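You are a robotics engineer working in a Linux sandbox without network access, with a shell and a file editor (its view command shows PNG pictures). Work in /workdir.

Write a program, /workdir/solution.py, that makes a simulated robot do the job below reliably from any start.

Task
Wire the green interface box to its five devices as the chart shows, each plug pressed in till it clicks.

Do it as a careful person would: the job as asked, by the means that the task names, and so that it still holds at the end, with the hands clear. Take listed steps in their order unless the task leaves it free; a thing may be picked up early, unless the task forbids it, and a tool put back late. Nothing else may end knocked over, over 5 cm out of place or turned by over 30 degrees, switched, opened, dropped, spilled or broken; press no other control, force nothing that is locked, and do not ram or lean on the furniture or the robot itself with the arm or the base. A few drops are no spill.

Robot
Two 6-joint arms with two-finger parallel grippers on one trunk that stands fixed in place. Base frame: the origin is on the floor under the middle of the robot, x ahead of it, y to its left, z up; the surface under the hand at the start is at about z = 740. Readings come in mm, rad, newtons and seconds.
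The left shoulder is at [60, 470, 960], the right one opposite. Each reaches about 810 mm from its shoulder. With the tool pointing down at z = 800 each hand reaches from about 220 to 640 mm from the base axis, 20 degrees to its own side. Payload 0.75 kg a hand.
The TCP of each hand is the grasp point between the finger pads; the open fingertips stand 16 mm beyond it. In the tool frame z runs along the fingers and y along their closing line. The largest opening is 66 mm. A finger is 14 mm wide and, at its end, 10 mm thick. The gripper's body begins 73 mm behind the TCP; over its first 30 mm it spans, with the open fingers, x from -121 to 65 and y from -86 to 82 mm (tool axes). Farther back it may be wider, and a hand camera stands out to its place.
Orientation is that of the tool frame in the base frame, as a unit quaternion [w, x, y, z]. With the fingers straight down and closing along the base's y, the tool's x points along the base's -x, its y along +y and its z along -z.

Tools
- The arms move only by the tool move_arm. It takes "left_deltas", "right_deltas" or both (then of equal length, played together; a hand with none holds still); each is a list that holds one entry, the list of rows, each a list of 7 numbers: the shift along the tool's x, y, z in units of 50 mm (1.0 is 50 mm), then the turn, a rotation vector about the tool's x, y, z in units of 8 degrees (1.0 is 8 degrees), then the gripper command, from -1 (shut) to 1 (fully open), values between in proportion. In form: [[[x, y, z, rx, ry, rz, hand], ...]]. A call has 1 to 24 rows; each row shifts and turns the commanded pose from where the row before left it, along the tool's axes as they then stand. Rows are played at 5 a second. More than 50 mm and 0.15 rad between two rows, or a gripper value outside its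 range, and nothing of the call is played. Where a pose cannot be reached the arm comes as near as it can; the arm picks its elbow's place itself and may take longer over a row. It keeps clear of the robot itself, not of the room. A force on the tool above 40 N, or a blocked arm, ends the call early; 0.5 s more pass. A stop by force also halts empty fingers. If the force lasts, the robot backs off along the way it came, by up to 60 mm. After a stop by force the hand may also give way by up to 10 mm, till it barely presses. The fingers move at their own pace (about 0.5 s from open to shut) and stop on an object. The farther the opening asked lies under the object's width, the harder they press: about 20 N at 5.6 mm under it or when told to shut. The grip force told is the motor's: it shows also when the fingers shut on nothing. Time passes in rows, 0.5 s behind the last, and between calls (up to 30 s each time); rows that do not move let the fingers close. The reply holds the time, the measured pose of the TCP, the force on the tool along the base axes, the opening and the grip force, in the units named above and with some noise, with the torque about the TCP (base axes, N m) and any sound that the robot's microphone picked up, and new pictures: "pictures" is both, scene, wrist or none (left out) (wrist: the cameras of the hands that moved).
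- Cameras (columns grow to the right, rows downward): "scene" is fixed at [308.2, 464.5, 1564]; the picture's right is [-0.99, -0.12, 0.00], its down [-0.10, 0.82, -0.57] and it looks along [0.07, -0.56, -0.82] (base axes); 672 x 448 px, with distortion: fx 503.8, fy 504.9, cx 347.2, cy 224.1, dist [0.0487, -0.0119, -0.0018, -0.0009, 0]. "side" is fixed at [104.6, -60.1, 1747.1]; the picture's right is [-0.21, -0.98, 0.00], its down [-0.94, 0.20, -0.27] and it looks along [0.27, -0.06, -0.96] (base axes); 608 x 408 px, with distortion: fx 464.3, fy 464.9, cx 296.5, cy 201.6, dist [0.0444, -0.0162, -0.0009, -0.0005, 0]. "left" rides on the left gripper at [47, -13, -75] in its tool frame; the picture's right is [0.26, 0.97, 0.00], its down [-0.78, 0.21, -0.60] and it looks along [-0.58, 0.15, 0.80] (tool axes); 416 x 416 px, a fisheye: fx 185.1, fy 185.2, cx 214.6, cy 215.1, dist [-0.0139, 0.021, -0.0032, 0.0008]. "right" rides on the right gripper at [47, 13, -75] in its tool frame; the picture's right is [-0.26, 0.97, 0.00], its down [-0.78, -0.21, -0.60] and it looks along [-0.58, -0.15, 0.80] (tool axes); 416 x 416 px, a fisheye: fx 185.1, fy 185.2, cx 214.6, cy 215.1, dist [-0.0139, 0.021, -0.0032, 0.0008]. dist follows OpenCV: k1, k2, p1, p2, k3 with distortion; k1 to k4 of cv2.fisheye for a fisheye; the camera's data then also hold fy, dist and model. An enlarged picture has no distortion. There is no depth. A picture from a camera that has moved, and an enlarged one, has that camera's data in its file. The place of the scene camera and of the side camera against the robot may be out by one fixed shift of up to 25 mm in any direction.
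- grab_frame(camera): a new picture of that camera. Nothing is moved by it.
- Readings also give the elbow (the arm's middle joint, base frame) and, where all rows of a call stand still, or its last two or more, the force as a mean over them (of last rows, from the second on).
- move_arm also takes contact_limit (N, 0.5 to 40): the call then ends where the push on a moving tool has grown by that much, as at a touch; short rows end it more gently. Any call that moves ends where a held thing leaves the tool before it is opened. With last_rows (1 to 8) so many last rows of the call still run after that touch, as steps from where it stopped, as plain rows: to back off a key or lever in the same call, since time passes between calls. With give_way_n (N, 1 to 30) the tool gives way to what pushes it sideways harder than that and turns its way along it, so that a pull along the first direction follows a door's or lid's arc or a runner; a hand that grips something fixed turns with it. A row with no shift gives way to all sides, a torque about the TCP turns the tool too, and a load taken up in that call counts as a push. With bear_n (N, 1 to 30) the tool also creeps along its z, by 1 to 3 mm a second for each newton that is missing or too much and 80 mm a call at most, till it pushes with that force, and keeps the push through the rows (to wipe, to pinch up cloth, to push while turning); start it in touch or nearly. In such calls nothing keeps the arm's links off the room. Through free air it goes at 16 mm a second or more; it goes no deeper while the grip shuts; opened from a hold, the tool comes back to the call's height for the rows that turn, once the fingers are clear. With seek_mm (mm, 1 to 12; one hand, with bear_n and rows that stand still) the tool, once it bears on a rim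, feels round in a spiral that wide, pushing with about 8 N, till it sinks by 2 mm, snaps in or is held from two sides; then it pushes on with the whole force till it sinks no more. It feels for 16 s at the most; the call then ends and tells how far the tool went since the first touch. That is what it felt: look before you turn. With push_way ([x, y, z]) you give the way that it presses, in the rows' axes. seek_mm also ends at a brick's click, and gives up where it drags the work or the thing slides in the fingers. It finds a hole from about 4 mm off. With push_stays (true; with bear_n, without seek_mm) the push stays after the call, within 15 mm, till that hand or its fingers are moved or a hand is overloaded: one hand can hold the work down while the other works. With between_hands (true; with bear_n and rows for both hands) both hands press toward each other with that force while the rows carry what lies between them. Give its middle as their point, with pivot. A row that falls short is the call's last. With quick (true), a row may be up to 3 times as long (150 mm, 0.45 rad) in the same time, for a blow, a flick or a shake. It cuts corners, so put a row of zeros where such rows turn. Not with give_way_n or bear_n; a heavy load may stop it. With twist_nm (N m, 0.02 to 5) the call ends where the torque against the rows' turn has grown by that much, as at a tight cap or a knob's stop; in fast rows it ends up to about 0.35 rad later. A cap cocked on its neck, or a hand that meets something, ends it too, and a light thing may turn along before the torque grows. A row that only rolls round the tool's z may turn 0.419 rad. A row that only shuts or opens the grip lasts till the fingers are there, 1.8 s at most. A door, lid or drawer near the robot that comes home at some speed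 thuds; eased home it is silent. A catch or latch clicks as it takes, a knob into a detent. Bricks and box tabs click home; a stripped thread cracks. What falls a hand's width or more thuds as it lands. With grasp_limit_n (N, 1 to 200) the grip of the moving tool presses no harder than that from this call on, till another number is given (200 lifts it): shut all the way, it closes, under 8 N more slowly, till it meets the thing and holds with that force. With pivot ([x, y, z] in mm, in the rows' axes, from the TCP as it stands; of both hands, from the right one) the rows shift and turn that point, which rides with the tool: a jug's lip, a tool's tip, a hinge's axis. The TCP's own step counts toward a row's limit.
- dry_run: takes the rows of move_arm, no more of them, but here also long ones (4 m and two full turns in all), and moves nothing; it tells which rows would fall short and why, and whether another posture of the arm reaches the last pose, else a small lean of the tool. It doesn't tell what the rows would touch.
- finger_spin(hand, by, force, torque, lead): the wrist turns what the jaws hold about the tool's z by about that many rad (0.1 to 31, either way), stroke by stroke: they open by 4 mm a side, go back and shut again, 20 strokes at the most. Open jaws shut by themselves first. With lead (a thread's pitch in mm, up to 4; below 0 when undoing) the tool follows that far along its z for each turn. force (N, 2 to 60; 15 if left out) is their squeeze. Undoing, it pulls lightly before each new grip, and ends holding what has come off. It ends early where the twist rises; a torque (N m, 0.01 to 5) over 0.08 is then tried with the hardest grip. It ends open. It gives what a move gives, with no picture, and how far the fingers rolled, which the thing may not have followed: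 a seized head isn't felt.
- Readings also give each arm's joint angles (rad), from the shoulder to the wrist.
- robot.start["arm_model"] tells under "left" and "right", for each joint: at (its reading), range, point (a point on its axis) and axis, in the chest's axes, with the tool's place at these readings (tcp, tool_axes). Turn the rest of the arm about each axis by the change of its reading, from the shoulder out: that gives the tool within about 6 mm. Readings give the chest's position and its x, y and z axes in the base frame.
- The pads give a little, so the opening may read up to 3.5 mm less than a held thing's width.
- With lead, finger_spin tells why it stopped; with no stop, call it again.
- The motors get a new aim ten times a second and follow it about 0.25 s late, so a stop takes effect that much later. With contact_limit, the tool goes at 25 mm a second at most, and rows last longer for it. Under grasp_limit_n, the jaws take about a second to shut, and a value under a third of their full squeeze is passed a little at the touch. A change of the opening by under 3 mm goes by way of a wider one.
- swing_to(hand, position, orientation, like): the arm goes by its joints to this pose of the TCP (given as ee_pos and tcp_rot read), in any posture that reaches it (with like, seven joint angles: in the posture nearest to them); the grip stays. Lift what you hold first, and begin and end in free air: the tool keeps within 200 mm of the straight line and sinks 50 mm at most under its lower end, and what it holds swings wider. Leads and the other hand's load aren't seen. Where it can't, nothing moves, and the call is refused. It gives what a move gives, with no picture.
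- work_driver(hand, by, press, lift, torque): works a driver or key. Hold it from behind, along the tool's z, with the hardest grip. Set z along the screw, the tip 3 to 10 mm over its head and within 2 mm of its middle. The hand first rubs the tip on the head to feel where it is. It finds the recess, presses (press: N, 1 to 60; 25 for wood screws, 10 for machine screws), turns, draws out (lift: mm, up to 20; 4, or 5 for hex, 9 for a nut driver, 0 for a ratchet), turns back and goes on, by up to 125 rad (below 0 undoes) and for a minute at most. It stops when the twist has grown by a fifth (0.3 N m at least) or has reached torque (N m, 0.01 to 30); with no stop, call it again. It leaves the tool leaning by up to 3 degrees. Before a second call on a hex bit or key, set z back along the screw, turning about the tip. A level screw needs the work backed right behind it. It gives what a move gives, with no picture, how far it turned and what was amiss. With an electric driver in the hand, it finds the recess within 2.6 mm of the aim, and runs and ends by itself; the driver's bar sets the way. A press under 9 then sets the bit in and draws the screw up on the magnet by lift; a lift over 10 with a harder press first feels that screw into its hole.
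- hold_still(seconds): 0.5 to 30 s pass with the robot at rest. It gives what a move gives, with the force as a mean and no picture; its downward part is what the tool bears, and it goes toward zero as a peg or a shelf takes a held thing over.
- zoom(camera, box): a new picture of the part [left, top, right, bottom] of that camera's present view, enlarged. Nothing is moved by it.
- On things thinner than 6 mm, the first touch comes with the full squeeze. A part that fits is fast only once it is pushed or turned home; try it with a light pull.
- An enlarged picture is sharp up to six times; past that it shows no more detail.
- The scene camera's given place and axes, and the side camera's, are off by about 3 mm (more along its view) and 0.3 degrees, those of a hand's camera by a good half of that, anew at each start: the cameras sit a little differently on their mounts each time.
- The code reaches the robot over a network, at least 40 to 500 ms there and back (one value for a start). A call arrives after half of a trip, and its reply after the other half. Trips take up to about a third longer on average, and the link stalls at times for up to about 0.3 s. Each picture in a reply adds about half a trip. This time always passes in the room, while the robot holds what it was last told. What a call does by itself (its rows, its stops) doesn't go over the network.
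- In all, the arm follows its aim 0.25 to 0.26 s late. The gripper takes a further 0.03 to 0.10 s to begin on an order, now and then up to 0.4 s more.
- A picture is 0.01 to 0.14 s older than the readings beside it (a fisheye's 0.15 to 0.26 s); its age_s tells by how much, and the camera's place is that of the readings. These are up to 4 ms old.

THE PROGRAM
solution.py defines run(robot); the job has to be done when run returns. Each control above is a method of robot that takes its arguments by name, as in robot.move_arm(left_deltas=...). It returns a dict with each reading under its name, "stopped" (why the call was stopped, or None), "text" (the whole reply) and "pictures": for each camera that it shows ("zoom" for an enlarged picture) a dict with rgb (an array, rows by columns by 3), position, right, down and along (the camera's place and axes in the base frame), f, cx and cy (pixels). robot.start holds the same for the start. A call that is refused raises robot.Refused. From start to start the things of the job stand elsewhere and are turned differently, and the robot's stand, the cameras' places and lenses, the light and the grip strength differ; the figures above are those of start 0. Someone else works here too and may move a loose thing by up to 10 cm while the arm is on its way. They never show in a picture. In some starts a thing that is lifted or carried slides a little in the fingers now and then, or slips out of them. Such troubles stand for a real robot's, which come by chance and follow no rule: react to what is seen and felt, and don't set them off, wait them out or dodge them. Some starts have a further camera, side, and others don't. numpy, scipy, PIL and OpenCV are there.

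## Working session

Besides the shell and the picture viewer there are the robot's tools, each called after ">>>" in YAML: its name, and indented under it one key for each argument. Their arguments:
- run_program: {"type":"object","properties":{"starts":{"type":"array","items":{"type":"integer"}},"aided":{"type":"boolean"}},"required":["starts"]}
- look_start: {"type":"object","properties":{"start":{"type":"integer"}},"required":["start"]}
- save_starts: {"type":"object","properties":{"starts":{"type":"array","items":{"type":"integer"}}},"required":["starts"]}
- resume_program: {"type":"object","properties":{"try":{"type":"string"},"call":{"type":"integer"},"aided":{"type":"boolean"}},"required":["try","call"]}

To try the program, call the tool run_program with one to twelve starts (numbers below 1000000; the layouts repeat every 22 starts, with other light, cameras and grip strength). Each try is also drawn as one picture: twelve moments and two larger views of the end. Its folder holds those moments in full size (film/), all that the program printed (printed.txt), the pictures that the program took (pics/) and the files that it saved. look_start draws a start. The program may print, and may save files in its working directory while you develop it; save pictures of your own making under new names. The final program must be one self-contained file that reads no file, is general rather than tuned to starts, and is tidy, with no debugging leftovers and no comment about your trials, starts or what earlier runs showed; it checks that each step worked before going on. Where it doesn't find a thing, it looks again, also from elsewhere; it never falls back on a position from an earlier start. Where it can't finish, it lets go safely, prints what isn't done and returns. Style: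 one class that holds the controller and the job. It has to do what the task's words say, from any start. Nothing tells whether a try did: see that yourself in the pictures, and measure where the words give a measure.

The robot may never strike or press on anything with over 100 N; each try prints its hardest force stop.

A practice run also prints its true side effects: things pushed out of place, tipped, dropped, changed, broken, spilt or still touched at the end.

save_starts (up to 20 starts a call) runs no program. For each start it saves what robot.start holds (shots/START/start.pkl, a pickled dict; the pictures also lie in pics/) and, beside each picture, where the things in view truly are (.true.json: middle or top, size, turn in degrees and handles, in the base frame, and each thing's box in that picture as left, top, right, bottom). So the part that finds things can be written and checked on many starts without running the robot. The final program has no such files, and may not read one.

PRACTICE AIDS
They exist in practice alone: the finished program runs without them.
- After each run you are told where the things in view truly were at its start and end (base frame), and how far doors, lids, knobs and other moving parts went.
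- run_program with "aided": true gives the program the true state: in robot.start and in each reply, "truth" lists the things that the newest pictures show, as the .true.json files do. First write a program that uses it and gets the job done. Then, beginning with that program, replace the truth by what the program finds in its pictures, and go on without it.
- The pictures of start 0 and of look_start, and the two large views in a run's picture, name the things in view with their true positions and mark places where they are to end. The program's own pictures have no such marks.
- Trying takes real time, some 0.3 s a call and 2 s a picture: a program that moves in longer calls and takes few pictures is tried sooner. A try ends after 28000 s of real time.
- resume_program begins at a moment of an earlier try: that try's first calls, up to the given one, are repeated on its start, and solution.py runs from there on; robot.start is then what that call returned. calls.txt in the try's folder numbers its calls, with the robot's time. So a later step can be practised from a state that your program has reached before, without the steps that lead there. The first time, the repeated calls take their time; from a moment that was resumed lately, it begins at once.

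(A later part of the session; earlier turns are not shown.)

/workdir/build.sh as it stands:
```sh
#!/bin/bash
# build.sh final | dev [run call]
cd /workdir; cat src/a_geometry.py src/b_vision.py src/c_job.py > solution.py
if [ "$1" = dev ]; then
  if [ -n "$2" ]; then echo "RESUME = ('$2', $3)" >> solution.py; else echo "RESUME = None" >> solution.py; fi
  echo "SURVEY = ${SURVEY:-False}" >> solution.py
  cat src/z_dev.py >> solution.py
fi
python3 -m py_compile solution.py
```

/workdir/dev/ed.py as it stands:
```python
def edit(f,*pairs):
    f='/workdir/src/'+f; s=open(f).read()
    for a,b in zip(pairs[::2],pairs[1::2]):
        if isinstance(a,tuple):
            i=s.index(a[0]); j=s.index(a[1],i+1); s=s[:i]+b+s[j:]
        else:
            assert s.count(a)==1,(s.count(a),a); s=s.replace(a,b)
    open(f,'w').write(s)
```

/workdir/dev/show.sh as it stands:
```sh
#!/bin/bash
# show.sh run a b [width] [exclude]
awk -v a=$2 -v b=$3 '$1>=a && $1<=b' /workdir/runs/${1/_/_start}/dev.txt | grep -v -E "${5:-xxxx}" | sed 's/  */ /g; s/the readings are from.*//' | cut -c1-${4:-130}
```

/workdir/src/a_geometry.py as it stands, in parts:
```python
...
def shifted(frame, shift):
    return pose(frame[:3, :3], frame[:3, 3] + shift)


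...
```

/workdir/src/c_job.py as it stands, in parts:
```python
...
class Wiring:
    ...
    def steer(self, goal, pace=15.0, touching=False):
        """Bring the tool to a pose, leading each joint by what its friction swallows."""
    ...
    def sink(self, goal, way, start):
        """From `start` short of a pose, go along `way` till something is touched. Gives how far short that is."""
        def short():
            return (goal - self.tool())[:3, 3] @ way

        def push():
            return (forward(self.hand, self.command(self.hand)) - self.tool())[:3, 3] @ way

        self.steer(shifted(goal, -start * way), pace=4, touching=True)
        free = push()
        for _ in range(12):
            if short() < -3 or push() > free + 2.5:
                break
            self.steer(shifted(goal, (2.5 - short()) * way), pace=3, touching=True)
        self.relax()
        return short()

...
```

>>> resume_program:
  try: "021_start44"
  call: 493

```text
start 44: the program ran to its end; ended at 1494 s after 712 calls; force stops 0; side effects: none; picture: runs/024_start44/film.png
truly, at the start (base frame, mm): yellow lead middle [369.0, -136.0, 743.0]; yellow plug middle [369.0, 124.0, 747.0], turned 180.0 degrees; yellow plug middle [369.0, -396.0, 747.0], turned 1.0 degrees; blue lead middle [447.0, -140.0, 743.0]; blue plug middle [447.0, 120.0, 747.0], turned 2.0 degrees; blue plug middle [447.0, -400.0, 747.0], turned 2.0 degrees; green lead middle [346.0, -37.0, 743.0]; green plug middle [345.0, 223.0, 747.0], turned 180.0 degrees; green plug middle [347.0, -296.0, 747.0], turned 9.0 degrees; red lead middle [405.0, -50.0, 743.0]; red plug middle [423.0, 208.0, 747.0], turned 169.0 degrees; red plug middle [386.0, -309.0, 747.0], turned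 -4.0 degrees; black lead middle [310.0, -152.0, 743.0]; black plug middle [331.0, 107.0, 747.0], turned 176.0 degrees; black plug middle [292.0, -411.0, 747.0], turned -4.0 degrees
truly, at the end (base frame, mm): yellow lead middle [468.0, 90.0, 848.0]; yellow plug middle [543.0, 242.0, 819.0], turned 9.0 degrees; yellow plug middle [517.0, -128.0, 803.0], turned 33.0 degrees; blue lead middle [568.0, 19.0, 927.0]; blue plug middle [544.0, 155.0, 804.0], turned -2.0 degrees; blue plug middle [555.0, -129.0, 814.0], turned -169.0 degrees; green lead middle [569.0, -72.0, 928.0]; green plug middle [544.0, 68.0, 809.0], turned -14.0 degrees; green plug middle [554.0, -218.0, 814.0], turned 170.0 degrees; red lead middle [495.0, -195.0, 899.0]; red plug middle [554.0, -43.0, 814.0], turned -23.0 degrees; red plug middle [543.0, -355.0, 805.0], turned 146.0 degrees; black lead middle [478.0, -328.0, 874.0]; black plug middle [553.0, -174.0, 814.0], turned -5.0 degrees; black plug middle [534.0, -465.0, 791.0], turned -132.0 degrees; thumb nut middle [359.0, 515.0, 749.0], turned -90.0 degrees
Not done: the yellow lead is not plugged into port 2
9 plugged; setbacks 10 real 1407s
```

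```bash
cd /workdir/dev; python3 s.py 024 | cut -c1-200; ./show.sh 024_44 535 600 120 "miss|fit_|GAUGE" | head -70
```

```text
== 024_start44
493 black l(341,132,82)t-27 h30,-1,-26 r(297,-441,-98) h29,26,30 >warning+ LAY
587 black r(335,-97,135) h30,26,30 >p4+
646 check
676 yellow !no hand can take yellow plug
719 red r(313,-306,142) h29,27,30 >crash+
812 yellow !no hand can take yellow plug
853 yellow !no hand can take yellow plug
894 yellow !no hand can take yellow plug
935 yellow !no hand can take yellow plug
976 yellow !no hand can take yellow plug
1017 yellow !no hand can take yellow plug
1058 yellow !no hand can take yellow plug
1099 yellow !no hand can take yellow plug
1140 yellow !no hand can take yellow plug
1181 check
535 move r p [ 299.2 -396. 756.8] F [-3, 5, 21] w 23.0
536 move r p [ 298.8 -395.7 757.1] F [-5, -2, 1] w 23.4
536 SANK -0.7
537 move r p [ 299. -395.9 757.4] F [-4, -3, 1] w 13.4
538 move r p [ 298.8 -396. 797.1] F [4, 2, -7] w 13.4
539 PICKED [28.9 -1. 26.2] 29.6 w 13.4
540 move l p [342.9 116.4 878.2] F [-6, 8, 0] w 13.5
540 move r p [ 280.6 -379.6 853.3] F [-1, 1, 2] w 13.4
541 move l p [347.9 64. 878. ] F [-7, 9, 0] w 13.5
541 move r p [ 315.4 -390.4 861.9] F [-2, 2, 2] w 13.4
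542 move l p [353. -10.2 871.1] F [-7, 10, 0] w 13.5
542 move r p [ 409.5 -469.2 888. ] F [-2, 2, 0] w 13.4
543 move l p [ 365.3 -104.6 807.8] F [-8, 17, 1] w 13.5
543 move r p [ 491.4 -505.9 872. ] F [-7, 2, 4] w 13.4
544 move l p [ 368.5 -111.9 783.1] F [-10, 18, 3] w 13.5
544 move r p [ 506.8 -489.5 858.4] F [-6, 2, 4] w 13.4
544 INSERT right 40 warning lamp
545 find_socket_again #12 [-8. 2.3]
547 move r p [ 523.6 -470.4 836.1] F [-7, 0, 5] w 13.4
549 move r p [ 525. -470.3 823.4] F [-6, 2, 4] w 13.4
551 move r p [ 525.8 -471.1 817.1] F [-4, 0, 4] w 13.4
553 move r p [ 523.6 -468.9 814.2] F [2, -1, 4] w 13.4
555 move r p [ 525.9 -468.9 812.7] F [-7, 3, 4] w 13.4
557 move r p [ 525.5 -468.5 809.3] F [-4, 1, 6] w 13.4
558 move r p [ 525.1 -468.5 808.1] F [-3, 3, 5] w 13.4
559 move r p [ 525.2 -468.6 807.6] F [-1, 1, 6] w 13.4
560 move r p [ 525.1 -468.5 807.4] F [0, 2, 7] w 13.4
562 move r p [ 525.1 -468.5 805.7] F [2, 2, 6] w 13.4
563 move r p [ 525. -468.3 805.3] F [3, 3, 10] w 13.4
565 move r p [ 525. -468.3 805.1] F [4, 3, 10] w 13.4
566 move r p [ 525.1 -468.4 804.6] F [5, 3, 8] w 13.4
567 move r p [ 525. -468.5 804.3] F [7, 3, 11] w 13.4
568 move r p [ 524.8 -468.7 803.6] F [6, 3, 10] w 13.4
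569 move r p [ 524.7 -468.7 803.5] F [9, 2, 13] w 13.4
570 move r p [ 523.1 -469.8 799.9] F [10, 2, 11] w 13.5 heard: snap
571 PRESSED True
572 move r p [ 523.2 -469.8 799.9] F [5, -2, -6] w 13.5
573 move r p [ 522.4 -469.1 799.8] F [3, -2, -5] w 27.8
574 move r p [ 501.5 -483.2 815.5] F [6, 0, -8] w 27.8
575 move r p [ 447.4 -528.5 886.7] F [6, -4, -6] w 27.8
576 swin r p [ 318.1 -442. 988.3] F [1, -1, -6] w 27.8
577 SEATED warning lamp bias [array([ 0.3, 0.5, -0. ])]
578 move l p [ 367.8 -114.5 784.2] F [-8, 14, 1] w 13.5
578 LAY left black {}
579 move l p [ 367.6 -114.5 782.7] F [8, -14, -2] w 13.5
580 move l p [ 367.8 -115.3 773.6] F [-10, 18, 4] w 13.5
581 move l p [ 368.1 -115.4 769.9] F [-5, 10, 2] w 13.5
582 move l p [ 368.3 -116. 770.9] F [-2, 5, -1] w 13.5
582 SANK 14.2
583 move l p [ 368.1 -116. 771. ] F [-2, 3, -1] w 27.5
584 move l p [ 363.1 -105.2 795.6] F [11, -19, -6] w 27.5
585 move l p [349.1 -76.2 900.4] F [9, -16, -2] w 27.5
586 swin l p [323.8 439.6 993.6] F [6, -2, 2] w 27.5
587 CONNECT t=781
588 swin l p [372.2 165. 956.7] F [-7, 8, -2] w 27.5
590 find_plugs #22 bla61(344,-88,128) bla21(234,163,75) bla20(289,316,-45) bla15(370,-108,-30)
591 swin l p [323.7 439.7 993.9] F [6, -2, 2] w 27.5
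593 swin r p [ 370.6 -363.6 959.4] F [-7, -3, -1] w 27.8
595 find_plugs #23 bla85(335,-97,135) bla23(549,-313,75) bla22(551,-406,-75) bla17(400,-159,-38)
595 LEAD black
595 PICK right black [335. -96.9] 135 cost 0.0 [0.6 0.6 1.5 0.5 1.2 1.1]
596 swin r p [ 393.2 -164.2 846.9] F [-8, -6, 1] w 27.8
598 find_plugs #24 bla90(336,-92,135) bla16(371,-128,150)
600 move r p [ 379.5 -138.1 802.1] F [3, 1, 1] w 23.8
600 STYLE t27l0s0
```

View /workdir/runs/024_start44/film.png

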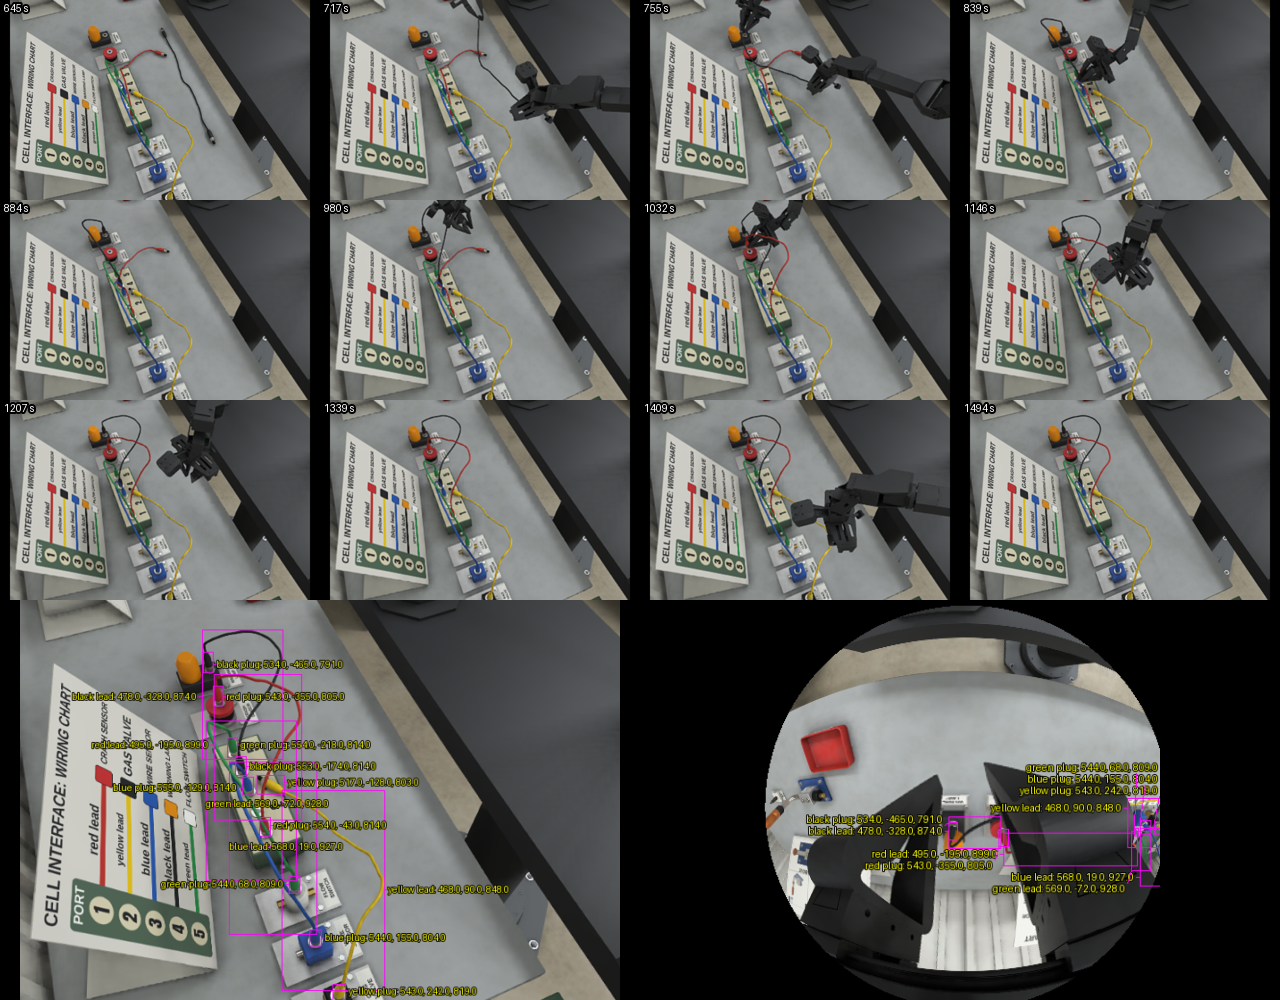

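```bash
cd /workdir/dev; cat > t9.py <<'EOF'
import glob,re,sys,numpy as np
np.set_printoptions(precision=1,suppress=True,linewidth=200)
for d in sorted(sum((glob.glob(f'/workdir/runs/{a}*') for a in sys.argv[1:]),[])):
    mv=[]; out=[]
    for l in open(d+'/dev.txt'):
        m=re.match(r'\d+ move (\w) p \[(.*?)\] F \[(.*?)\]',l)
        if m: mv.append((np.array(m[2].split(),float),np.array(m[3].split(','),float)))
        if ' SANK ' in l:
            P=np.array([p for p,f in mv[-4:-1]]); out.append('%s(%.1f,%.1f F%.0f)'%(l.split()[-1],*(-np.diff(P[:,2])),mv[-2][1][2]))
    print(d[-7:],' '.join(out))
EOF
python3 t9.py 021 024
```

```text
start44 5.7(-0.0,0.2 F9) -0.7(0.3,0.2 F15) 3.0(2.9,0.1 F8) 2.3(1.5,0.5 F13) 2.8(2.9,0.2 F9) -0.3(0.5,0.2 F10) 3.3(0.1,-0.0 F9) -0.5(3.3,0.5 F11) 0.1(1.9,0.4 F17)
start49 1.4(3.5,0.1 F8) 0.7(2.3,0.9 F7) 2.8(0.7,0.1 F9) 3.6(0.6,0.6 F2) -0.2(0.4,0.4 F19) 3.9(1.2,-0.0 F10) 1.8(0.7,1.6 F5) 3.5(1.5,0.4 F18) 3.1(0.4,1.1 F8) 3.9(1.3,0.4 F12) 4.1(0.1,0.2 F8) 0.1(2.6,0.1 F7) 2.2(5.5,0.3 F7) 1.2(0.3,0.2 F8) 2.8(1.6,0.5 F12)
start51 4.2(-0.0,-0.0 F9) 7.8(1.0,0.2 F10) 8.0(2.2,0.1 F10) 3.3(1.8,1.6 F7) 7.1(0.4,-0.0 F10) 8.8(3.1,0.8 F7) 7.7(-0.0,0.1 F9) 10.4(0.7,0.1 F7) 3.6(2.0,0.1 F10) 7.5(3.1,0.1 F10)
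start52 4.1(1.8,0.1 F12) 5.8(-0.0,-0.0 F10) 5.1(2.3,-0.0 F10) 4.5(1.5,0.1 F16) 9.7(0.9,1.5 F3) 5.1(0.8,0.1 F10) 3.9(1.4,0.2 F10) 4.6(1.5,-0.0 F9) 4.5(1.8,1.1 F10) 4.9(2.2,-0.0 F9)
start53 0.4(-0.1,-0.0 F9) 2.4(3.3,0.3 F13) 8.7(-0.1,-0.0 F9) 6.9(-1.0,3.4 F4) 1.5(0.1,-0.0 F13) 1.9(0.1,-0.0 F8) 6.8(0.9,-0.0 F17) 5.5(1.2,0.3 F10) 9.6(0.4,0.1 F10) -0.4(2.8,0.5 F11) 1.5(2.1,-0.0 F8) 2.8(1.8,0.1 F14) 4.4(2.2,0.1 F8) 3.2(0.9,-0.7 F2) 2.1(0.5,0.2 F12)
start58 0.6(2.5,0.4 F6) -0.4(1.2,0.1 F9) 3.6(1.5,0.1 F10) -0.8(1.4,0.1 F6) 1.0(0.1,0.2 F13) -1.1(1.5,0.1 F11) 1.8(1.0,-0.0 F13) -0.6(3.0,0.1 F10) 1.6(1.5,0.1 F12) -0.7(3.0,0.2 F12)
start62 -0.0(0.8,0.1 F9) 2.0(1.3,-0.0 F6) -0.9(-0.0,0.4 F18) 1.6(2.5,-0.0 F11) -3.7(2.2,3.2 F2) 1.4(1.5,0.1 F9) 1.0(2.0,0.5 F9) 4.6(0.1,-0.0 F10) 0.3(0.8,0.1 F9) 1.9(2.3,-0.0 F9)
start65 -1.8(1.9,0.1 F10) 3.7(2.3,1.1 F10) -2.5(0.3,0.1 F16) 3.9(3.2,0.8 F7) 3.2(2.0,0.4 F8) 3.3(0.2,-0.0 F8) 0.9(0.9,0.5 F9) -2.8(-0.0,-0.0 F7) 3.4(1.5,0.2 F12) -2.6(1.5,-0.0 F9) 2.3(1.1,0.1 F12)
start44 4.2(0.7,-0.0 F13) -0.7(1.1,0.2 F21) 14.2(9.1,3.7 F2) 0.7(-0.3,-0.0 F12) -0.3(2.6,0.1 F14)
```

```bash
cd /workdir/dev; cat > /tmp/e3.py <<'EOF'
import sys; sys.path.append('/workdir/dev')
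from ed import edit
edit('c_job.py', """            if short() < -3 or push() > free + 2.5:
                break
            self.steer(shifted(goal, (2.5 - short()) * way), pace=3, touching=True)
""", """            before = short()
            self.steer(shifted(goal, (2.5 - before) * way), pace=3, touching=True)
            if short() < -3 or (push() > free + 2.5 and before - short() < 1.2):
                break
""")
EOF
python3 /tmp/e3.py; cd /workdir; ./build.sh dev; df -h /workdir | tail -1
```

```text
/dev/vda        252G  3.2G   78G   4% /
```

>>> run_program:
  starts: [66,68,71,75,77,67,69,70,72,76,78,79]

```text
start 66: the program ran to its end; ended at 881 s after 650 calls; force stops 0; side effects: none; picture: runs/025_start66/film.png
truly, at the start (base frame, mm): yellow lead middle [369.0, -136.0, 743.0]; yellow plug middle [369.0, 124.0, 747.0], turned 180.0 degrees; yellow plug middle [369.0, -396.0, 747.0], turned 1.0 degrees; blue lead middle [447.0, -140.0, 743.0]; blue plug middle [447.0, 120.0, 747.0], turned 2.0 degrees; blue plug middle [447.0, -400.0, 747.0], turned 2.0 degrees; green lead middle [346.0, -37.0, 743.0]; green plug middle [345.0, 223.0, 747.0], turned 180.0 degrees; green plug middle [347.0, -296.0, 747.0], turned 9.0 degrees; red lead middle [405.0, -50.0, 743.0]; red plug middle [423.0, 208.0, 747.0], turned 169.0 degrees; red plug middle [386.0, -309.0, 747.0], turned -4.0 degrees; black lead middle [310.0, -152.0, 743.0]; black plug middle [331.0, 107.0, 747.0], turned 176.0 degrees; black plug middle [292.0, -411.0, 747.0], turned -4.0 degrees; wiring chart middle [751.0, -99.0, 873.0], turned -100.0 degrees
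truly, at the end (base frame, mm): yellow lead middle [550.0, 76.0, 927.0]; yellow plug middle [544.0, 242.0, 819.0], turned -3.0 degrees; yellow plug middle [553.0, -87.0, 814.0], turned -166.0 degrees; blue lead middle [564.0, 16.0, 926.0]; blue plug middle [543.0, 155.0, 804.0], turned -5.0 degrees; blue plug middle [553.0, -130.0, 814.0], turned -169.0 degrees; green lead middle [563.0, -73.0, 930.0]; green plug middle [544.0, 68.0, 809.0], turned -16.0 degrees; green plug middle [553.0, -218.0, 814.0], turned -171.0 degrees; red lead middle [564.0, -200.0, 922.0]; red plug middle [554.0, -42.0, 814.0], turned -22.0 degrees; red plug middle [543.0, -355.0, 805.0], turned 166.0 degrees; black lead middle [555.0, -317.0, 921.0]; black plug middle [554.0, -174.0, 814.0], turned 57.0 degrees; black plug middle [534.0, -465.0, 792.0], turned 167.0 degrees; thumb nut middle [359.0, 515.0, 749.0], turned -90.0 degrees
10 plugged; setbacks 0 real 1717s

start 68: the program ran to its end; ended at 950 s after 648 calls; force stops 0; side effects: none; picture: runs/025_start68/film.png
truly, at the start (base frame, mm): yellow lead middle [421.0, -214.0, 743.0]; yellow plug middle [419.0, 46.0, 747.0], turned -180.0 degrees; yellow plug middle [424.0, -473.0, 747.0], turned 2.0 degrees; blue lead middle [447.0, -140.0, 743.0]; blue plug middle [447.0, 120.0, 747.0], turned 2.0 degrees; blue plug middle [447.0, -400.0, 747.0], turned 2.0 degrees; green lead middle [271.0, -113.0, 743.0]; green plug middle [281.0, 147.0, 747.0], turned 178.0 degrees; green plug middle [261.0, -372.0, 747.0], turned 0.0 degrees; red lead middle [386.0, -124.0, 743.0]; red plug middle [373.0, 135.0, 747.0], turned -179.0 degrees; red plug middle [399.0, -383.0, 747.0], turned 3.0 degrees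; black lead middle [329.0, -110.0, 743.0]; black plug middle [326.0, 149.0, 747.0], turned -179.0 degrees; black plug middle [335.0, -370.0, 747.0], turned 1.0 degrees; wiring chart middle [794.0, -193.0, 873.0], turned -87.0 degrees
truly, at the end (base frame, mm): yellow lead middle [558.0, 75.0, 927.0]; yellow plug middle [543.0, 242.0, 819.0], turned -3.0 degrees; yellow plug middle [554.0, -86.0, 814.0], turned -177.0 degrees; blue lead middle [559.0, 15.0, 927.0]; blue plug middle [543.0, 155.0, 804.0], turned -4.0 degrees; blue plug middle [554.0, -130.0, 814.0], turned 175.0 degrees; green lead middle [556.0, -74.0, 931.0]; green plug middle [543.0, 68.0, 809.0], turned -12.0 degrees; green plug middle [553.0, -218.0, 814.0], turned 173.0 degrees; red lead middle [560.0, -200.0, 922.0]; red plug middle [553.0, -42.0, 814.0], turned -28.0 degrees; red plug middle [544.0, -355.0, 805.0], turned 165.0 degrees; black lead middle [559.0, -317.0, 921.0]; black plug middle [553.0, -174.0, 814.0], turned 13.0 degrees; black plug middle [535.0, -465.0, 791.0], turned -140.0 degrees; thumb nut middle [359.0, 515.0, 749.0], turned -90.0 degrees
10 plugged; setbacks 0 real 1788s

start 71: the program ran to its end; ended at 2128 s after 1434 calls; force stops 1, the hardest at 40 N; side effects: none; picture: runs/025_start71/film.png
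truly, at the start (base frame, mm): yellow lead middle [331.0, -224.0, 744.0]; yellow plug middle [308.0, 34.0, 747.0], turned -175.0 degrees; yellow plug middle [359.0, -482.0, 747.0], turned 6.0 degrees; blue lead middle [394.0, -152.0, 743.0]; blue plug middle [393.0, 108.0, 747.0], turned -179.0 degrees; blue plug middle [393.0, -412.0, 747.0], turned 0.0 degrees; green lead middle [223.0, -223.0, 743.0]; green plug middle [211.0, 36.0, 747.0], turned -178.0 degrees; green plug middle [235.0, -482.0, 747.0], turned 4.0 degrees; red lead middle [391.0, -57.0, 745.0]; red plug middle [314.0, 184.0, 747.0], turned 20.0 degrees; red plug middle [370.0, -300.0, 747.0], turned 152.0 degrees; black lead middle [325.0, -6.0, 746.0]; black plug middle [379.0, 247.0, 747.0], turned 175.0 degrees; black plug middle [281.0, -259.0, 747.0], turned -1.0 degrees; wiring chart middle [739.0, -70.0, 873.0], turned -97.0 degrees
truly, at the end (base frame, mm): yellow lead middle [502.0, 76.0, 928.0]; yellow plug middle [493.0, 242.0, 819.0], turned -17.0 degrees; yellow plug middle [504.0, -86.0, 814.0], turned -168.0 degrees; blue lead middle [502.0, -27.0, 832.0]; blue plug middle [493.0, 155.0, 804.0], turned -6.0 degrees; blue plug middle [503.0, -130.0, 814.0], turned 91.0 degrees; green lead middle [488.0, -72.0, 817.0]; green plug middle [494.0, 68.0, 812.0], turned -12.0 degrees; green plug middle [570.0, -65.0, 764.0], turned -154.0 degrees; red lead middle [497.0, -199.0, 923.0]; red plug middle [503.0, -42.0, 814.0], turned -17.0 degrees; red plug middle [494.0, -355.0, 805.0], turned 152.0 degrees; black lead middle [546.0, -298.0, 858.0]; black plug middle [503.0, -174.0, 815.0], turned 67.0 degrees; black plug middle [485.0, -465.0, 791.0], turned 167.0 degrees; thumb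 nut middle [309.0, 515.0, 749.0], turned -90.0 degrees
Not done: the green lead is not plugged into port 5
9 plugged; setbacks 12 real 3622s

start 75: the program ran to its end; ended at 1340 s after 829 calls; force stops 0; side effects: none; picture: runs/025_start75/film.png
truly, at the start (base frame, mm): yellow lead middle [321.0, -137.0, 743.0]; yellow plug middle [350.0, 118.0, 747.0], turned 156.0 degrees; yellow plug middle [319.0, -397.0, 747.0], turned 173.0 degrees; blue lead middle [397.0, -140.0, 743.0]; blue plug middle [397.0, 120.0, 747.0], turned 2.0 degrees; blue plug middle [397.0, -400.0, 747.0], turned 2.0 degrees; green lead middle [222.0, -121.0, 743.0]; green plug middle [208.0, 138.0, 747.0], turned -177.0 degrees; green plug middle [236.0, -380.0, 747.0], turned 5.0 degrees; red lead middle [355.0, -206.0, 744.0]; red plug middle [350.0, 54.0, 748.0], turned -176.0 degrees; red plug middle [365.0, -466.0, 748.0], turned 2.0 degrees; black lead middle [327.0, -59.0, 746.0]; black plug middle [298.0, 199.0, 748.0], turned -177.0 degrees; black plug middle [339.0, -315.0, 748.0], turned -14.0 degrees; wiring chart middle [696.0, -88.0, 873.0], turned -83.0 degrees
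truly, at the end (base frame, mm): yellow lead middle [504.0, 77.0, 927.0]; yellow plug middle [494.0, 242.0, 819.0], turned 10.0 degrees; yellow plug middle [503.0, -86.0, 814.0], turned 176.0 degrees; blue lead middle [530.0, 12.0, 921.0]; blue plug middle [494.0, 155.0, 804.0], turned 12.0 degrees; blue plug middle [503.0, -130.0, 814.0], turned 168.0 degrees; green lead middle [524.0, -58.0, 922.0]; green plug middle [493.0, 68.0, 809.0], turned 127.0 degrees; green plug middle [503.0, -218.0, 814.0], turned 171.0 degrees; red lead middle [499.0, -200.0, 923.0]; red plug middle [503.0, -42.0, 814.0], turned -11.0 degrees; red plug middle [494.0, -355.0, 805.0], turned 143.0 degrees; black lead middle [515.0, -312.0, 915.0]; black plug middle [503.0, -174.0, 814.0], turned 10.0 degrees; black plug middle [484.0, -465.0, 792.0], turned -107.0 degrees; thumb nut middle [309.0, 515.0, 749.0], turned -90.0 degrees
10 plugged; setbacks 1 real 2264s

start 77: the program ran to its end; ended at 926 s after 657 calls; force stops 0; side effects: none; picture: runs/025_start77/film.png
truly, at the start (base frame, mm): yellow lead middle [374.0, -113.0, 743.0]; yellow plug middle [376.0, 147.0, 747.0], turned 179.0 degrees; yellow plug middle [374.0, -372.0, 747.0], turned 1.0 degrees; blue lead middle [444.0, -59.0, 743.0]; blue plug middle [447.0, 201.0, 747.0], turned 1.0 degrees; blue plug middle [441.0, -318.0, 747.0], turned 1.0 degrees; green lead middle [280.0, -174.0, 743.0]; green plug middle [258.0, 85.0, 747.0], turned -175.0 degrees; green plug middle [302.0, -432.0, 747.0], turned 12.0 degrees; red lead middle [406.0, -26.0, 743.0]; red plug middle [414.0, 233.0, 747.0], turned 176.0 degrees; red plug middle [397.0, -285.0, 747.0], turned -2.0 degrees;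 black lead middle [312.0, -16.0, 743.0]; black plug middle [323.0, 243.0, 747.0], turned 178.0 degrees; black plug middle [304.0, -276.0, 747.0], turned -2.0 degrees
truly, at the end (base frame, mm): yellow lead middle [550.0, 126.0, 927.0]; yellow plug middle [543.0, 292.0, 819.0], turned 0.0 degrees; yellow plug middle [553.0, -36.0, 814.0], turned -177.0 degrees; blue lead middle [553.0, 65.0, 929.0]; blue plug middle [543.0, 205.0, 805.0], turned 6.0 degrees; blue plug middle [553.0, -80.0, 814.0], turned -177.0 degrees; green lead middle [553.0, -23.0, 931.0]; green plug middle [544.0, 118.0, 809.0], turned 10.0 degrees; green plug middle [554.0, -168.0, 814.0], turned 172.0 degrees; red lead middle [556.0, -150.0, 923.0]; red plug middle [553.0, 8.0, 814.0], turned -16.0 degrees; red plug middle [544.0, -305.0, 805.0], turned 174.0 degrees; black lead middle [551.0, -269.0, 921.0]; black plug middle [554.0, -124.0, 814.0], turned 54.0 degrees; black plug middle [535.0, -415.0, 791.0], turned 168.0 degrees; thumb nut middle [359.0, 565.0, 749.0], turned -90.0 degrees
10 plugged; setbacks 0 real 1734s

start 67: the program ran to its end; ended at 914 s after 708 calls; force stops 0; side effects: none; picture: runs/025_start67/film.png
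truly, at the start (base frame, mm): yellow lead middle [348.0, -39.0, 743.0]; yellow plug middle [345.0, 220.0, 747.0], turned 2.0 degrees; yellow plug middle [349.0, -299.0, 747.0], turned 179.0 degrees; blue lead middle [442.0, 34.0, 743.0]; blue plug middle [442.0, 294.0, 747.0], turned 1.0 degrees; blue plug middle [441.0, -225.0, 747.0], turned 1.0 degrees; green lead middle [311.0, 15.0, 746.0]; green plug middle [353.0, 268.0, 747.0], turned 3.0 degrees; green plug middle [262.0, -239.0, 747.0], turned 178.0 degrees; red lead middle [405.0, 124.0, 743.0]; red plug middle [392.0, 383.0, 747.0], turned -179.0 degrees; red plug middle [418.0, -135.0, 747.0], turned 3.0 degrees; black lead middle [307.0, 101.0, 744.0]; black plug middle [300.0, 360.0, 747.0], turned -173.0 degrees; black plug middle [316.0, -158.0, 747.0], turned 2.0 degrees
truly, at the end (base frame, mm): yellow lead middle [548.0, 226.0, 928.0]; yellow plug middle [543.0, 392.0, 819.0], turned 16.0 degrees; yellow plug middle [553.0, 64.0, 814.0], turned -163.0 degrees; blue lead middle [562.0, 166.0, 927.0]; blue plug middle [543.0, 305.0, 804.0], turned 4.0 degrees; blue plug middle [554.0, 20.0, 814.0], turned -154.0 degrees; green lead middle [557.0, 74.0, 929.0]; green plug middle [543.0, 218.0, 809.0], turned 38.0 degrees; green plug middle [553.0, -68.0, 814.0], turned 151.0 degrees; red lead middle [557.0, -50.0, 924.0]; red plug middle [553.0, 108.0, 814.0], turned -1.0 degrees; red plug middle [544.0, -205.0, 806.0], turned -180.0 degrees; black lead middle [543.0, -172.0, 921.0]; black plug middle [554.0, -23.0, 814.0], turned -43.0 degrees; black plug middle [535.0, -315.0, 791.0], turned 175.0 degrees; red scrap tray middle [344.0, -590.0, 754.0], turned -90.0 degrees
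10 plugged; setbacks 0 real 1708s

start 69: the program ran to its end; ended at 997 s after 699 calls; force stops 0; side effects: none; picture: runs/025_start69/film.png
truly, at the start (base frame, mm): yellow lead middle [374.0, -95.0, 743.0]; yellow plug middle [361.0, 164.0, 747.0], turned -177.0 degrees; yellow plug middle [388.0, -355.0, 747.0], turned 4.0 degrees; blue lead middle [447.0, -43.0, 743.0]; blue plug middle [448.0, 217.0, 747.0], turned 1.0 degrees; blue plug middle [445.0, -302.0, 747.0], turned 1.0 degrees; green lead middle [269.0, -63.0, 743.0]; green plug middle [283.0, 196.0, 747.0], turned 177.0 degrees; green plug middle [255.0, -322.0, 747.0], turned 4.0 degrees; red lead middle [398.0, -18.0, 743.0]; red plug middle [391.0, 241.0, 747.0], turned 180.0 degrees; red plug middle [405.0, -278.0, 747.0], turned 2.0 degrees; black lead middle [302.0, 12.0, 743.0]; black plug middle [300.0, 271.0, 747.0], turned -179.0 degrees; black plug middle [308.0, -248.0, 747.0], turned 1.0 degrees
truly, at the end (base frame, mm): yellow lead middle [563.0, 176.0, 925.0]; yellow plug middle [544.0, 342.0, 819.0], turned 19.0 degrees; yellow plug middle [554.0, 13.0, 814.0], turned -166.0 degrees; blue lead middle [567.0, 115.0, 926.0]; blue plug middle [543.0, 255.0, 804.0], turned 5.0 degrees; green lead middle [562.0, 26.0, 929.0]; green plug middle [543.0, 168.0, 809.0], turned 1.0 degrees; green plug middle [553.0, -119.0, 814.0], turned 167.0 degrees; red lead middle [566.0, -101.0, 922.0]; red plug middle [555.0, 58.0, 814.0], turned -10.0 degrees; red plug middle [544.0, -255.0, 805.0], turned -180.0 degrees; black lead middle [559.0, -220.0, 919.0]; black plug middle [553.0, -74.0, 814.0], turned 55.0 degrees; black plug middle [535.0, -365.0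, 791.0], turned 168.0 degrees; thumb nut middle [359.0, 615.0, 749.0], turned -90.0 degrees; red scrap tray middle [344.0, -640.0, 754.0], turned -90.0 degrees
10 plugged; setbacks 0 real 1887s

start 70: the program ran to its end; ended at 915 s after 674 calls; force stops 0; side effects: none; picture: runs/025_start70/film.png
truly, at the start (base frame, mm): yellow lead middle [359.0, -153.0, 743.0]; yellow plug middle [354.0, 106.0, 747.0], turned -179.0 degrees; yellow plug middle [365.0, -412.0, 747.0], turned 3.0 degrees; blue lead middle [445.0, -66.0, 743.0]; blue plug middle [440.0, 194.0, 747.0], turned 2.0 degrees; blue plug middle [448.0, -325.0, 747.0], turned 2.0 degrees; green lead middle [277.0, -31.0, 743.0]; green plug middle [259.0, 228.0, 747.0], turned -176.0 degrees; green plug middle [296.0, -290.0, 747.0], turned 6.0 degrees; red lead middle [389.0, 9.0, 743.0]; red plug middle [394.0, 268.0, 747.0], turned 173.0 degrees; red plug middle [385.0, -251.0, 747.0], turned -1.0 degrees; black lead middle [339.0, 56.0, 743.0]; black plug middle [347.0, 315.0, 747.0], turned 179.0 degrees; black plug middle [334.0, -204.0, 747.0], turned -1.0 degrees
truly, at the end (base frame, mm): yellow lead middle [547.0, 176.0, 927.0]; yellow plug middle [543.0, 342.0, 819.0], turned 18.0 degrees; yellow plug middle [553.0, 14.0, 814.0], turned -174.0 degrees; blue lead middle [558.0, 119.0, 929.0]; blue plug middle [543.0, 255.0, 804.0], turned 13.0 degrees; blue plug middle [555.0, -29.0, 814.0], turned -169.0 degrees; green lead middle [552.0, 25.0, 931.0]; green plug middle [544.0, 168.0, 809.0], turned 6.0 degrees; green plug middle [553.0, -118.0, 814.0], turned 179.0 degrees; red lead middle [553.0, -100.0, 924.0]; red plug middle [553.0, 58.0,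 814.0], turned -1.0 degrees; red plug middle [543.0, -255.0, 805.0], turned 176.0 degrees; black lead middle [544.0, -222.0, 922.0]; black plug middle [554.0, -73.0, 814.0], turned -39.0 degrees; black plug middle [535.0, -365.0, 791.0], turned 169.0 degrees; thumb nut middle [359.0, 615.0, 749.0], turned -90.0 degrees
10 plugged; setbacks 0 real 1683s

start 72: the program ran to its end; ended at 805 s after 627 calls; force stops 0; side effects: none; picture: runs/025_start72/film.png
truly, at the start (base frame, mm): yellow lead middle [369.0, -36.0, 743.0]; yellow plug middle [369.0, 224.0, 747.0], turned 180.0 degrees; yellow plug middle [369.0, -296.0, 747.0], turned 1.0 degrees; blue lead middle [447.0, -40.0, 743.0]; blue plug middle [447.0, 220.0, 747.0], turned 2.0 degrees; blue plug middle [447.0, -300.0, 747.0], turned 2.0 degrees; green lead middle [269.0, -12.0, 743.0]; green plug middle [269.0, 248.0, 747.0], turned 180.0 degrees; green plug middle [269.0, -271.0, 747.0], turned 2.0 degrees; red lead middle [410.0, 13.0, 743.0]; red plug middle [405.0, 273.0, 747.0], turned 179.0 degrees; red plug middle [416.0, -246.0, 747.0], turned 1.0 degrees; black lead middle [344.0, 38.0, 743.0]; black plug middle [343.0, 298.0, 747.0], turned -180.0 degrees; black plug middle [347.0, -221.0, 747.0], turned 0.0 degrees
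truly, at the end (base frame, mm): yellow lead middle [546.0, 175.0, 927.0]; yellow plug middle [543.0, 342.0, 819.0], turned 15.0 degrees; yellow plug middle [554.0, 14.0, 814.0], turned -171.0 degrees; blue lead middle [557.0, 115.0, 927.0]; blue plug middle [543.0, 255.0, 804.0], turned 15.0 degrees; blue plug middle [553.0, -30.0, 814.0], turned 178.0 degrees; green lead middle [553.0, 26.0, 931.0]; green plug middle [543.0, 168.0, 809.0], turned 6.0 degrees; green plug middle [553.0, -118.0, 814.0], turned 173.0 degrees; red lead middle [554.0, -100.0, 924.0]; red plug middle [553.0, 58.0, 814.0], turned -15.0 degrees; red plug middle [543.0, -255.0, 805.0], turned 175.0 degrees; black lead middle [542.0, -222.0, 922.0]; black plug middle [553.0, -73.0, 814.0], turned -37.0 degrees; black plug middle [534.0, -365.0, 791.0], turned 168.0 degrees; thumb nut middle [359.0, 615.0, 749.0], turned -90.0 degrees
10 plugged; setbacks 0 real 1612s

start 76: the program ran to its end; ended at 1476 s after 1231 calls; force stops 0; side effects: none; picture: runs/025_start76/film.png
truly, at the start (base frame, mm): yellow lead middle [364.0, -98.0, 743.0]; yellow plug middle [346.0, 159.0, 747.0], turned -179.0 degrees; yellow plug middle [371.0, -357.0, 747.0], turned 151.0 degrees; blue lead middle [448.0, -44.0, 744.0]; blue plug middle [452.0, 215.0, 747.0], turned -179.0 degrees; blue plug middle [442.0, -304.0, 747.0], turned -1.0 degrees; green lead middle [280.0, 22.0, 743.0]; green plug middle [264.0, 281.0, 747.0], turned -177.0 degrees; green plug middle [295.0, -237.0, 747.0], turned 5.0 degrees; red lead middle [436.0, 101.0, 743.0]; red plug middle [448.0, 360.0, 747.0], turned 0.0 degrees; red plug middle [424.0, -159.0, 747.0], turned -2.0 degrees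; black lead middle [383.0, 53.0, 745.0]; black plug middle [399.0, 310.0, 747.0], turned -178.0 degrees; black plug middle [333.0, -200.0, 747.0], turned -12.0 degrees
truly, at the end (base frame, mm): yellow lead middle [547.0, 176.0, 928.0]; yellow plug middle [543.0, 342.0, 819.0], turned 11.0 degrees; yellow plug middle [555.0, 14.0, 814.0], turned -172.0 degrees; blue lead middle [555.0, 116.0, 928.0]; blue plug middle [543.0, 255.0, 804.0], turned -3.0 degrees; blue plug middle [554.0, -30.0, 814.0], turned -160.0 degrees; green lead middle [554.0, 25.0, 931.0]; green plug middle [543.0, 168.0, 809.0], turned -8.0 degrees; green plug middle [553.0, -118.0, 814.0], turned 173.0 degrees; red lead middle [543.0, -60.0, 840.0]; red plug middle [596.0, 154.0, 756.0], turned 27.0 degrees; red plug middle [543.0, -255.0, 805.0], turned 121.0 degrees; black lead middle [541.0, -223.0, 921.0]; black plug middle [554.0, -73.0, 814.0], turned -38.0 degrees; black plug middle [534.0, -365.0, 791.0], turned 169.0 degrees; thumb nut middle [359.0, 615.0, 749.0], turned -90.0 degrees
Not done: the red lead is not plugged into port 1
9 plugged; setbacks 10 real 2431s

start 78: the program ran to its end; ended at 1869 s after 1278 calls; force stops 0; side effects: none; picture: runs/025_start78/film.png
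truly, at the start (base frame, mm): yellow lead middle [393.0, -104.0, 743.0]; yellow plug middle [379.0, 155.0, 747.0], turned -177.0 degrees; yellow plug middle [409.0, -364.0, 747.0], turned 4.0 degrees; blue lead middle [452.0, -59.0, 743.0]; blue plug middle [454.0, 200.0, 747.0], turned 1.0 degrees; blue plug middle [451.0, -319.0, 747.0], turned 2.0 degrees; green lead middle [292.0, 23.0, 743.0]; green plug middle [297.0, 283.0, 747.0], turned 179.0 degrees; green plug middle [288.0, -236.0, 747.0], turned 1.0 degrees; red lead middle [426.0, 37.0, 743.0]; red plug middle [437.0, 296.0, 747.0], turned 176.0 degrees; red plug middle [416.0, -222.0, 747.0], turned -2.0 degrees; black lead middle [338.0, -33.0, 743.0]; black plug middle [344.0, 226.0, 747.0], turned 179.0 degrees; black plug middle [335.0, -293.0, 747.0], turned -1.0 degrees
truly, at the end (base frame, mm): yellow lead middle [554.0, 176.0, 928.0]; yellow plug middle [543.0, 342.0, 819.0], turned 7.0 degrees; yellow plug middle [554.0, 14.0, 814.0], turned -157.0 degrees; blue lead middle [549.0, 114.0, 928.0]; blue plug middle [543.0, 255.0, 804.0], turned 4.0 degrees; blue plug middle [554.0, -30.0, 814.0], turned 179.0 degrees; green lead middle [549.0, 26.0, 931.0]; green plug middle [544.0, 168.0, 809.0], turned -8.0 degrees; green plug middle [553.0, -118.0, 814.0], turned -173.0 degrees; red lead middle [554.0, -100.0, 924.0]; red plug middle [553.0, 58.0, 814.0], turned -7.0 degrees; red plug middle [543.0, -255.0, 805.0], turned 177.0 degrees; black lead middle [538.0, -222.0, 922.0]; black plug middle [553.0, -73.0, 814.0], turned -34.0 degrees; black plug middle [534.0, -364.0, 791.0], turned 168.0 degrees; thumb nut middle [359.0, 615.0, 749.0], turned -90.0 degrees
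10 plugged; setbacks 8 real 3060s

start 79: the program ran to its end; ended at 922 s after 625 calls; force stops 0; side effects: none; picture: runs/025_start79/film.png
truly, at the start (base frame, mm): yellow lead middle [368.0, -10.0, 743.0]; yellow plug middle [370.0, 250.0, 747.0], turned 179.0 degrees; yellow plug middle [368.0, -269.0, 747.0], turned 1.0 degrees; blue lead middle [452.0, -59.0, 743.0]; blue plug middle [449.0, 201.0, 747.0], turned 2.0 degrees; blue plug middle [455.0, -318.0, 747.0], turned 2.0 degrees; green lead middle [291.0, 48.0, 743.0]; green plug middle [289.0, 307.0, 747.0], turned -179.0 degrees; green plug middle [259.0, -207.0, 747.0], turned -16.0 degrees; red lead middle [411.0, -46.0, 743.0]; red plug middle [402.0, 213.0, 747.0], turned -180.0 degrees; red plug middle [421.0, -306.0, 747.0], turned 2.0 degrees; black lead middle [318.0, -88.0, 743.0]; black plug middle [318.0, 172.0, 747.0], turned -180.0 degrees; black plug middle [318.0, -348.0, 747.0], turned -2.0 degrees
truly, at the end (base frame, mm): yellow lead middle [548.0, 175.0, 927.0]; yellow plug middle [543.0, 342.0, 819.0], turned 8.0 degrees; yellow plug middle [554.0, 14.0, 814.0], turned -166.0 degrees; blue lead middle [559.0, 116.0, 928.0]; blue plug middle [543.0, 255.0, 804.0], turned 8.0 degrees; blue plug middle [554.0, -30.0, 814.0], turned -159.0 degrees; green lead middle [550.0, 25.0, 931.0]; green plug middle [543.0, 168.0, 809.0], turned -13.0 degrees; green plug middle [554.0, -118.0, 814.0], turned -173.0 degrees; red lead middle [558.0, -101.0, 924.0]; red plug middle [553.0, 58.0, 814.0], turned -18.0 degrees; red plug middle [544.0, -255.0, 805.0], turned -179.0 degrees; black lead middle [543.0, -222.0, 921.0]; black plug middle [553.0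, -73.0, 814.0], turned -29.0 degrees; black plug middle [534.0, -365.0, 791.0], turned 175.0 degrees; thumb nut middle [359.0, 615.0, 749.0], turned -90.0 degrees
10 plugged; setbacks 0 real 1659s
```

```bash
cd /workdir/dev; python3 s.py 025_start71 025_start75 025_start76 025_start78 | cut -c1-230; python3 s.py 025_start6 025_start70 025_start72 025_start77 025_start79 | grep -E "==|!|x|LAY|NOTE" | cut -c1-170
```

```text
== 025_start71
31 red222 yel4 blu13 green l(211,61,90)l8s50 h37,35,28 r(236,-514,-90)l-8s-17 h29,31,28 >flow+ >p5+
192 red4 yel4 blu13 black l(383,275,82)t-9 h33,7,-7 r(282,-292,-98) h28,28,29 >warning+ LAY
323 blu13 black r(340,-21,112)l-8 h29,32,30 >p4+ NOTE pop !arm was stopped in row 6 (right hand): force on tool passed 
413 red5 blu13 yellow l(306,60,98)t21l-8s-17 h32,31,23 r(367,-516,-83) h28,28,28 >gas+ >p2+
550 red8 blu14 blue l(388,132,98)t21l-8 h31,27,21 r(396,-442,-90) h29,27,27 >wire+ >p3 !port 3 is not seen clearly LAY
689 blue r(281,-217,-128) h31,29,27 >p3xxx+
832 red r(382,-341,-90)t21 h29,24,23 l(327,227,105) h29,28,29 >crash+ >p1+
947 check
971 green !no hand can take green plug
1014 green !no hand can take green plug
1052 green !no hand can take green plug
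1090 green !no green is in sight
1144 green !no green is in sight
1198 green !no hand can take green plug
1239 green !no hand can take green plug
1280 green !no hand can take green plug
1321 green !no green is in sight
1375 green !no hand can take green plug
1413 check
== 025_start75
31 red12 yel4 blue l(402,145,90)t21 h29,24,22 r(402,-430,-90) h30,27,28 >wire+ >p3+
164 red12 yel4 green l(214,165,90)l8s50 h38,34,25 r(245,-410,-83)l-8s-17 h28,28,27 >flow !sits badly in left hand >p5+ LAY
305 red27 yel9 green l(215,94,112)s34 h30,29,27 >flow+
393 red41 yel3 black l(303,226,98)t-9 h32,6,-8 r(342,-344,-98) h32,31,30 >warning+ LAY
519 black r(263,-67,128) h29,26,30 >p4+
582 yellow l(362,144,75) h28,28,28 r(319,-428,-98) h30,26,28 >gas+ >p2+
696 red l(361,79,90)l-8s-17 h31,32,27 r(376,-497,-83) h30,26,28 >p1+ >crash+
807 check
== 025_start76
31 red9 yel4 blue l(451,244,90) h30,25,28 r(445,-327,-90) h26,29,29 >wire+ >p3+
161 yel3 green l(262,309,90) h30,25,29 r(304,-260,-83) h30,28,28 >flow+ >p5+
279 yel4 black l(397,341,90) h28,25,29 r(330,-222,-105) h29,30,29 >p4+ >warningx+
413 yellow l(344,187,90) h30,25,28 r(374,-380,-90) h30,29,28 >gas+ >p2+
528 red r(411,-121,-105)t21l8s17 h34,33,22 >crash+
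590 red !no red is in sight
652 red !no red is in sight
714 red !no red is in sight
776 red !no red is in sight
838 red !no red is in sight
900 red !no red is in sight
962 red !no red is in sight
1024 red !no red is in sight
1086 red !no red is in sight
1148 red !no red is in sight
1210 check
== 025_start78
31 yellow l(388,177,90) h28,30,28 r(409,-396,-90) h30,26,28 >gas+ >p2x+
186 red r(418,-253,-90)t21 h32,22,22 l(445,320,90)t21 h28,29,23 >crash+ >p1+
304 blue r(452,-350,-90)t21s-17 h33,23,22 l(462,224,90)t21 h30,25,23 >p3+ >wire+
423 black l(354,249,90) h29,29,29 r(338,-323,-90) h31,27,29 !left hand cannot take black on as it holds it LAY LAY
498 green l(306,306,90) h29,28,28 r(290,-265,-90) h31,27,28 >flow+ >p5+
613 black l(356,255,90) h30,29,29 r(337,-319,-90) h29,26,29 !left hand cannot take black on as it holds it LAY LAY
689 black l(360,257,90) h29,29,29 r(336,-316,-90) h30,26,28 !left hand cannot take black on as it holds it LAY LAY
764 black l(364,260,90) h29,29,29 r(334,-311,-90) h31,27,29 !left hand cannot take black on as it holds it LAY LAY
839 black l(368,262,90) h29,29,29 r(328,-308,-98) h29,26,29 !left hand cannot take black on as it holds it LAY LAY
915 black l(373,267,90) h29,29,29 r(328,-304,-98) h31,27,29 !left hand cannot take black on as it holds it LAY LAY
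990 black l(378,271,90) h28,29,29 r(328,-299,-98) h31,27,29 !left hand cannot take black on as it holds it LAY LAY
1065 black l(380,276,90) h29,29,29 r(328,-295,-98) h30,26,29 !left hand cannot take black on as it holds it LAY LAY
1140 black l(380,279,90) h28,30,29 r(327,-292,-98) h30,26,29 >p4+ >warning+
1256 check
== 025_start66
471 black l(337,134,90)t-27 h30,-5,-26 r(300,-439,-90) h28,30,30 >warning+ LAY
== 025_start67
== 025_start68
472 black l(331,180,90)t-27 h32,-7,-28 r(342,-395,-90) h29,29,28 >warning+ LAY
== 025_start69
148 yellow l(364,191,90) h29,24,29 r(388,-384,-90) h28,29,29 >gas+ >p2xx+
289 red l(392,269,90) h30,24,29 r(406,-305,-90) h28,30,28 >p1+ >crashxx+
534 black l(301,302,90)t0 h34,8,1 r(310,-276,-90) h30,30,29 >warning+ LAY
== 025_start70
== 025_start72
471 black l(342,327,90) h30,28,30 r(349,-248,-90) h29,27,30 >p4x+ >warning+
== 025_start77
476 black l(324,273,90)t-18 h32,-4,-19 r(308,-303,-90) h31,27,29 >warning+ LAY
== 025_start79
```

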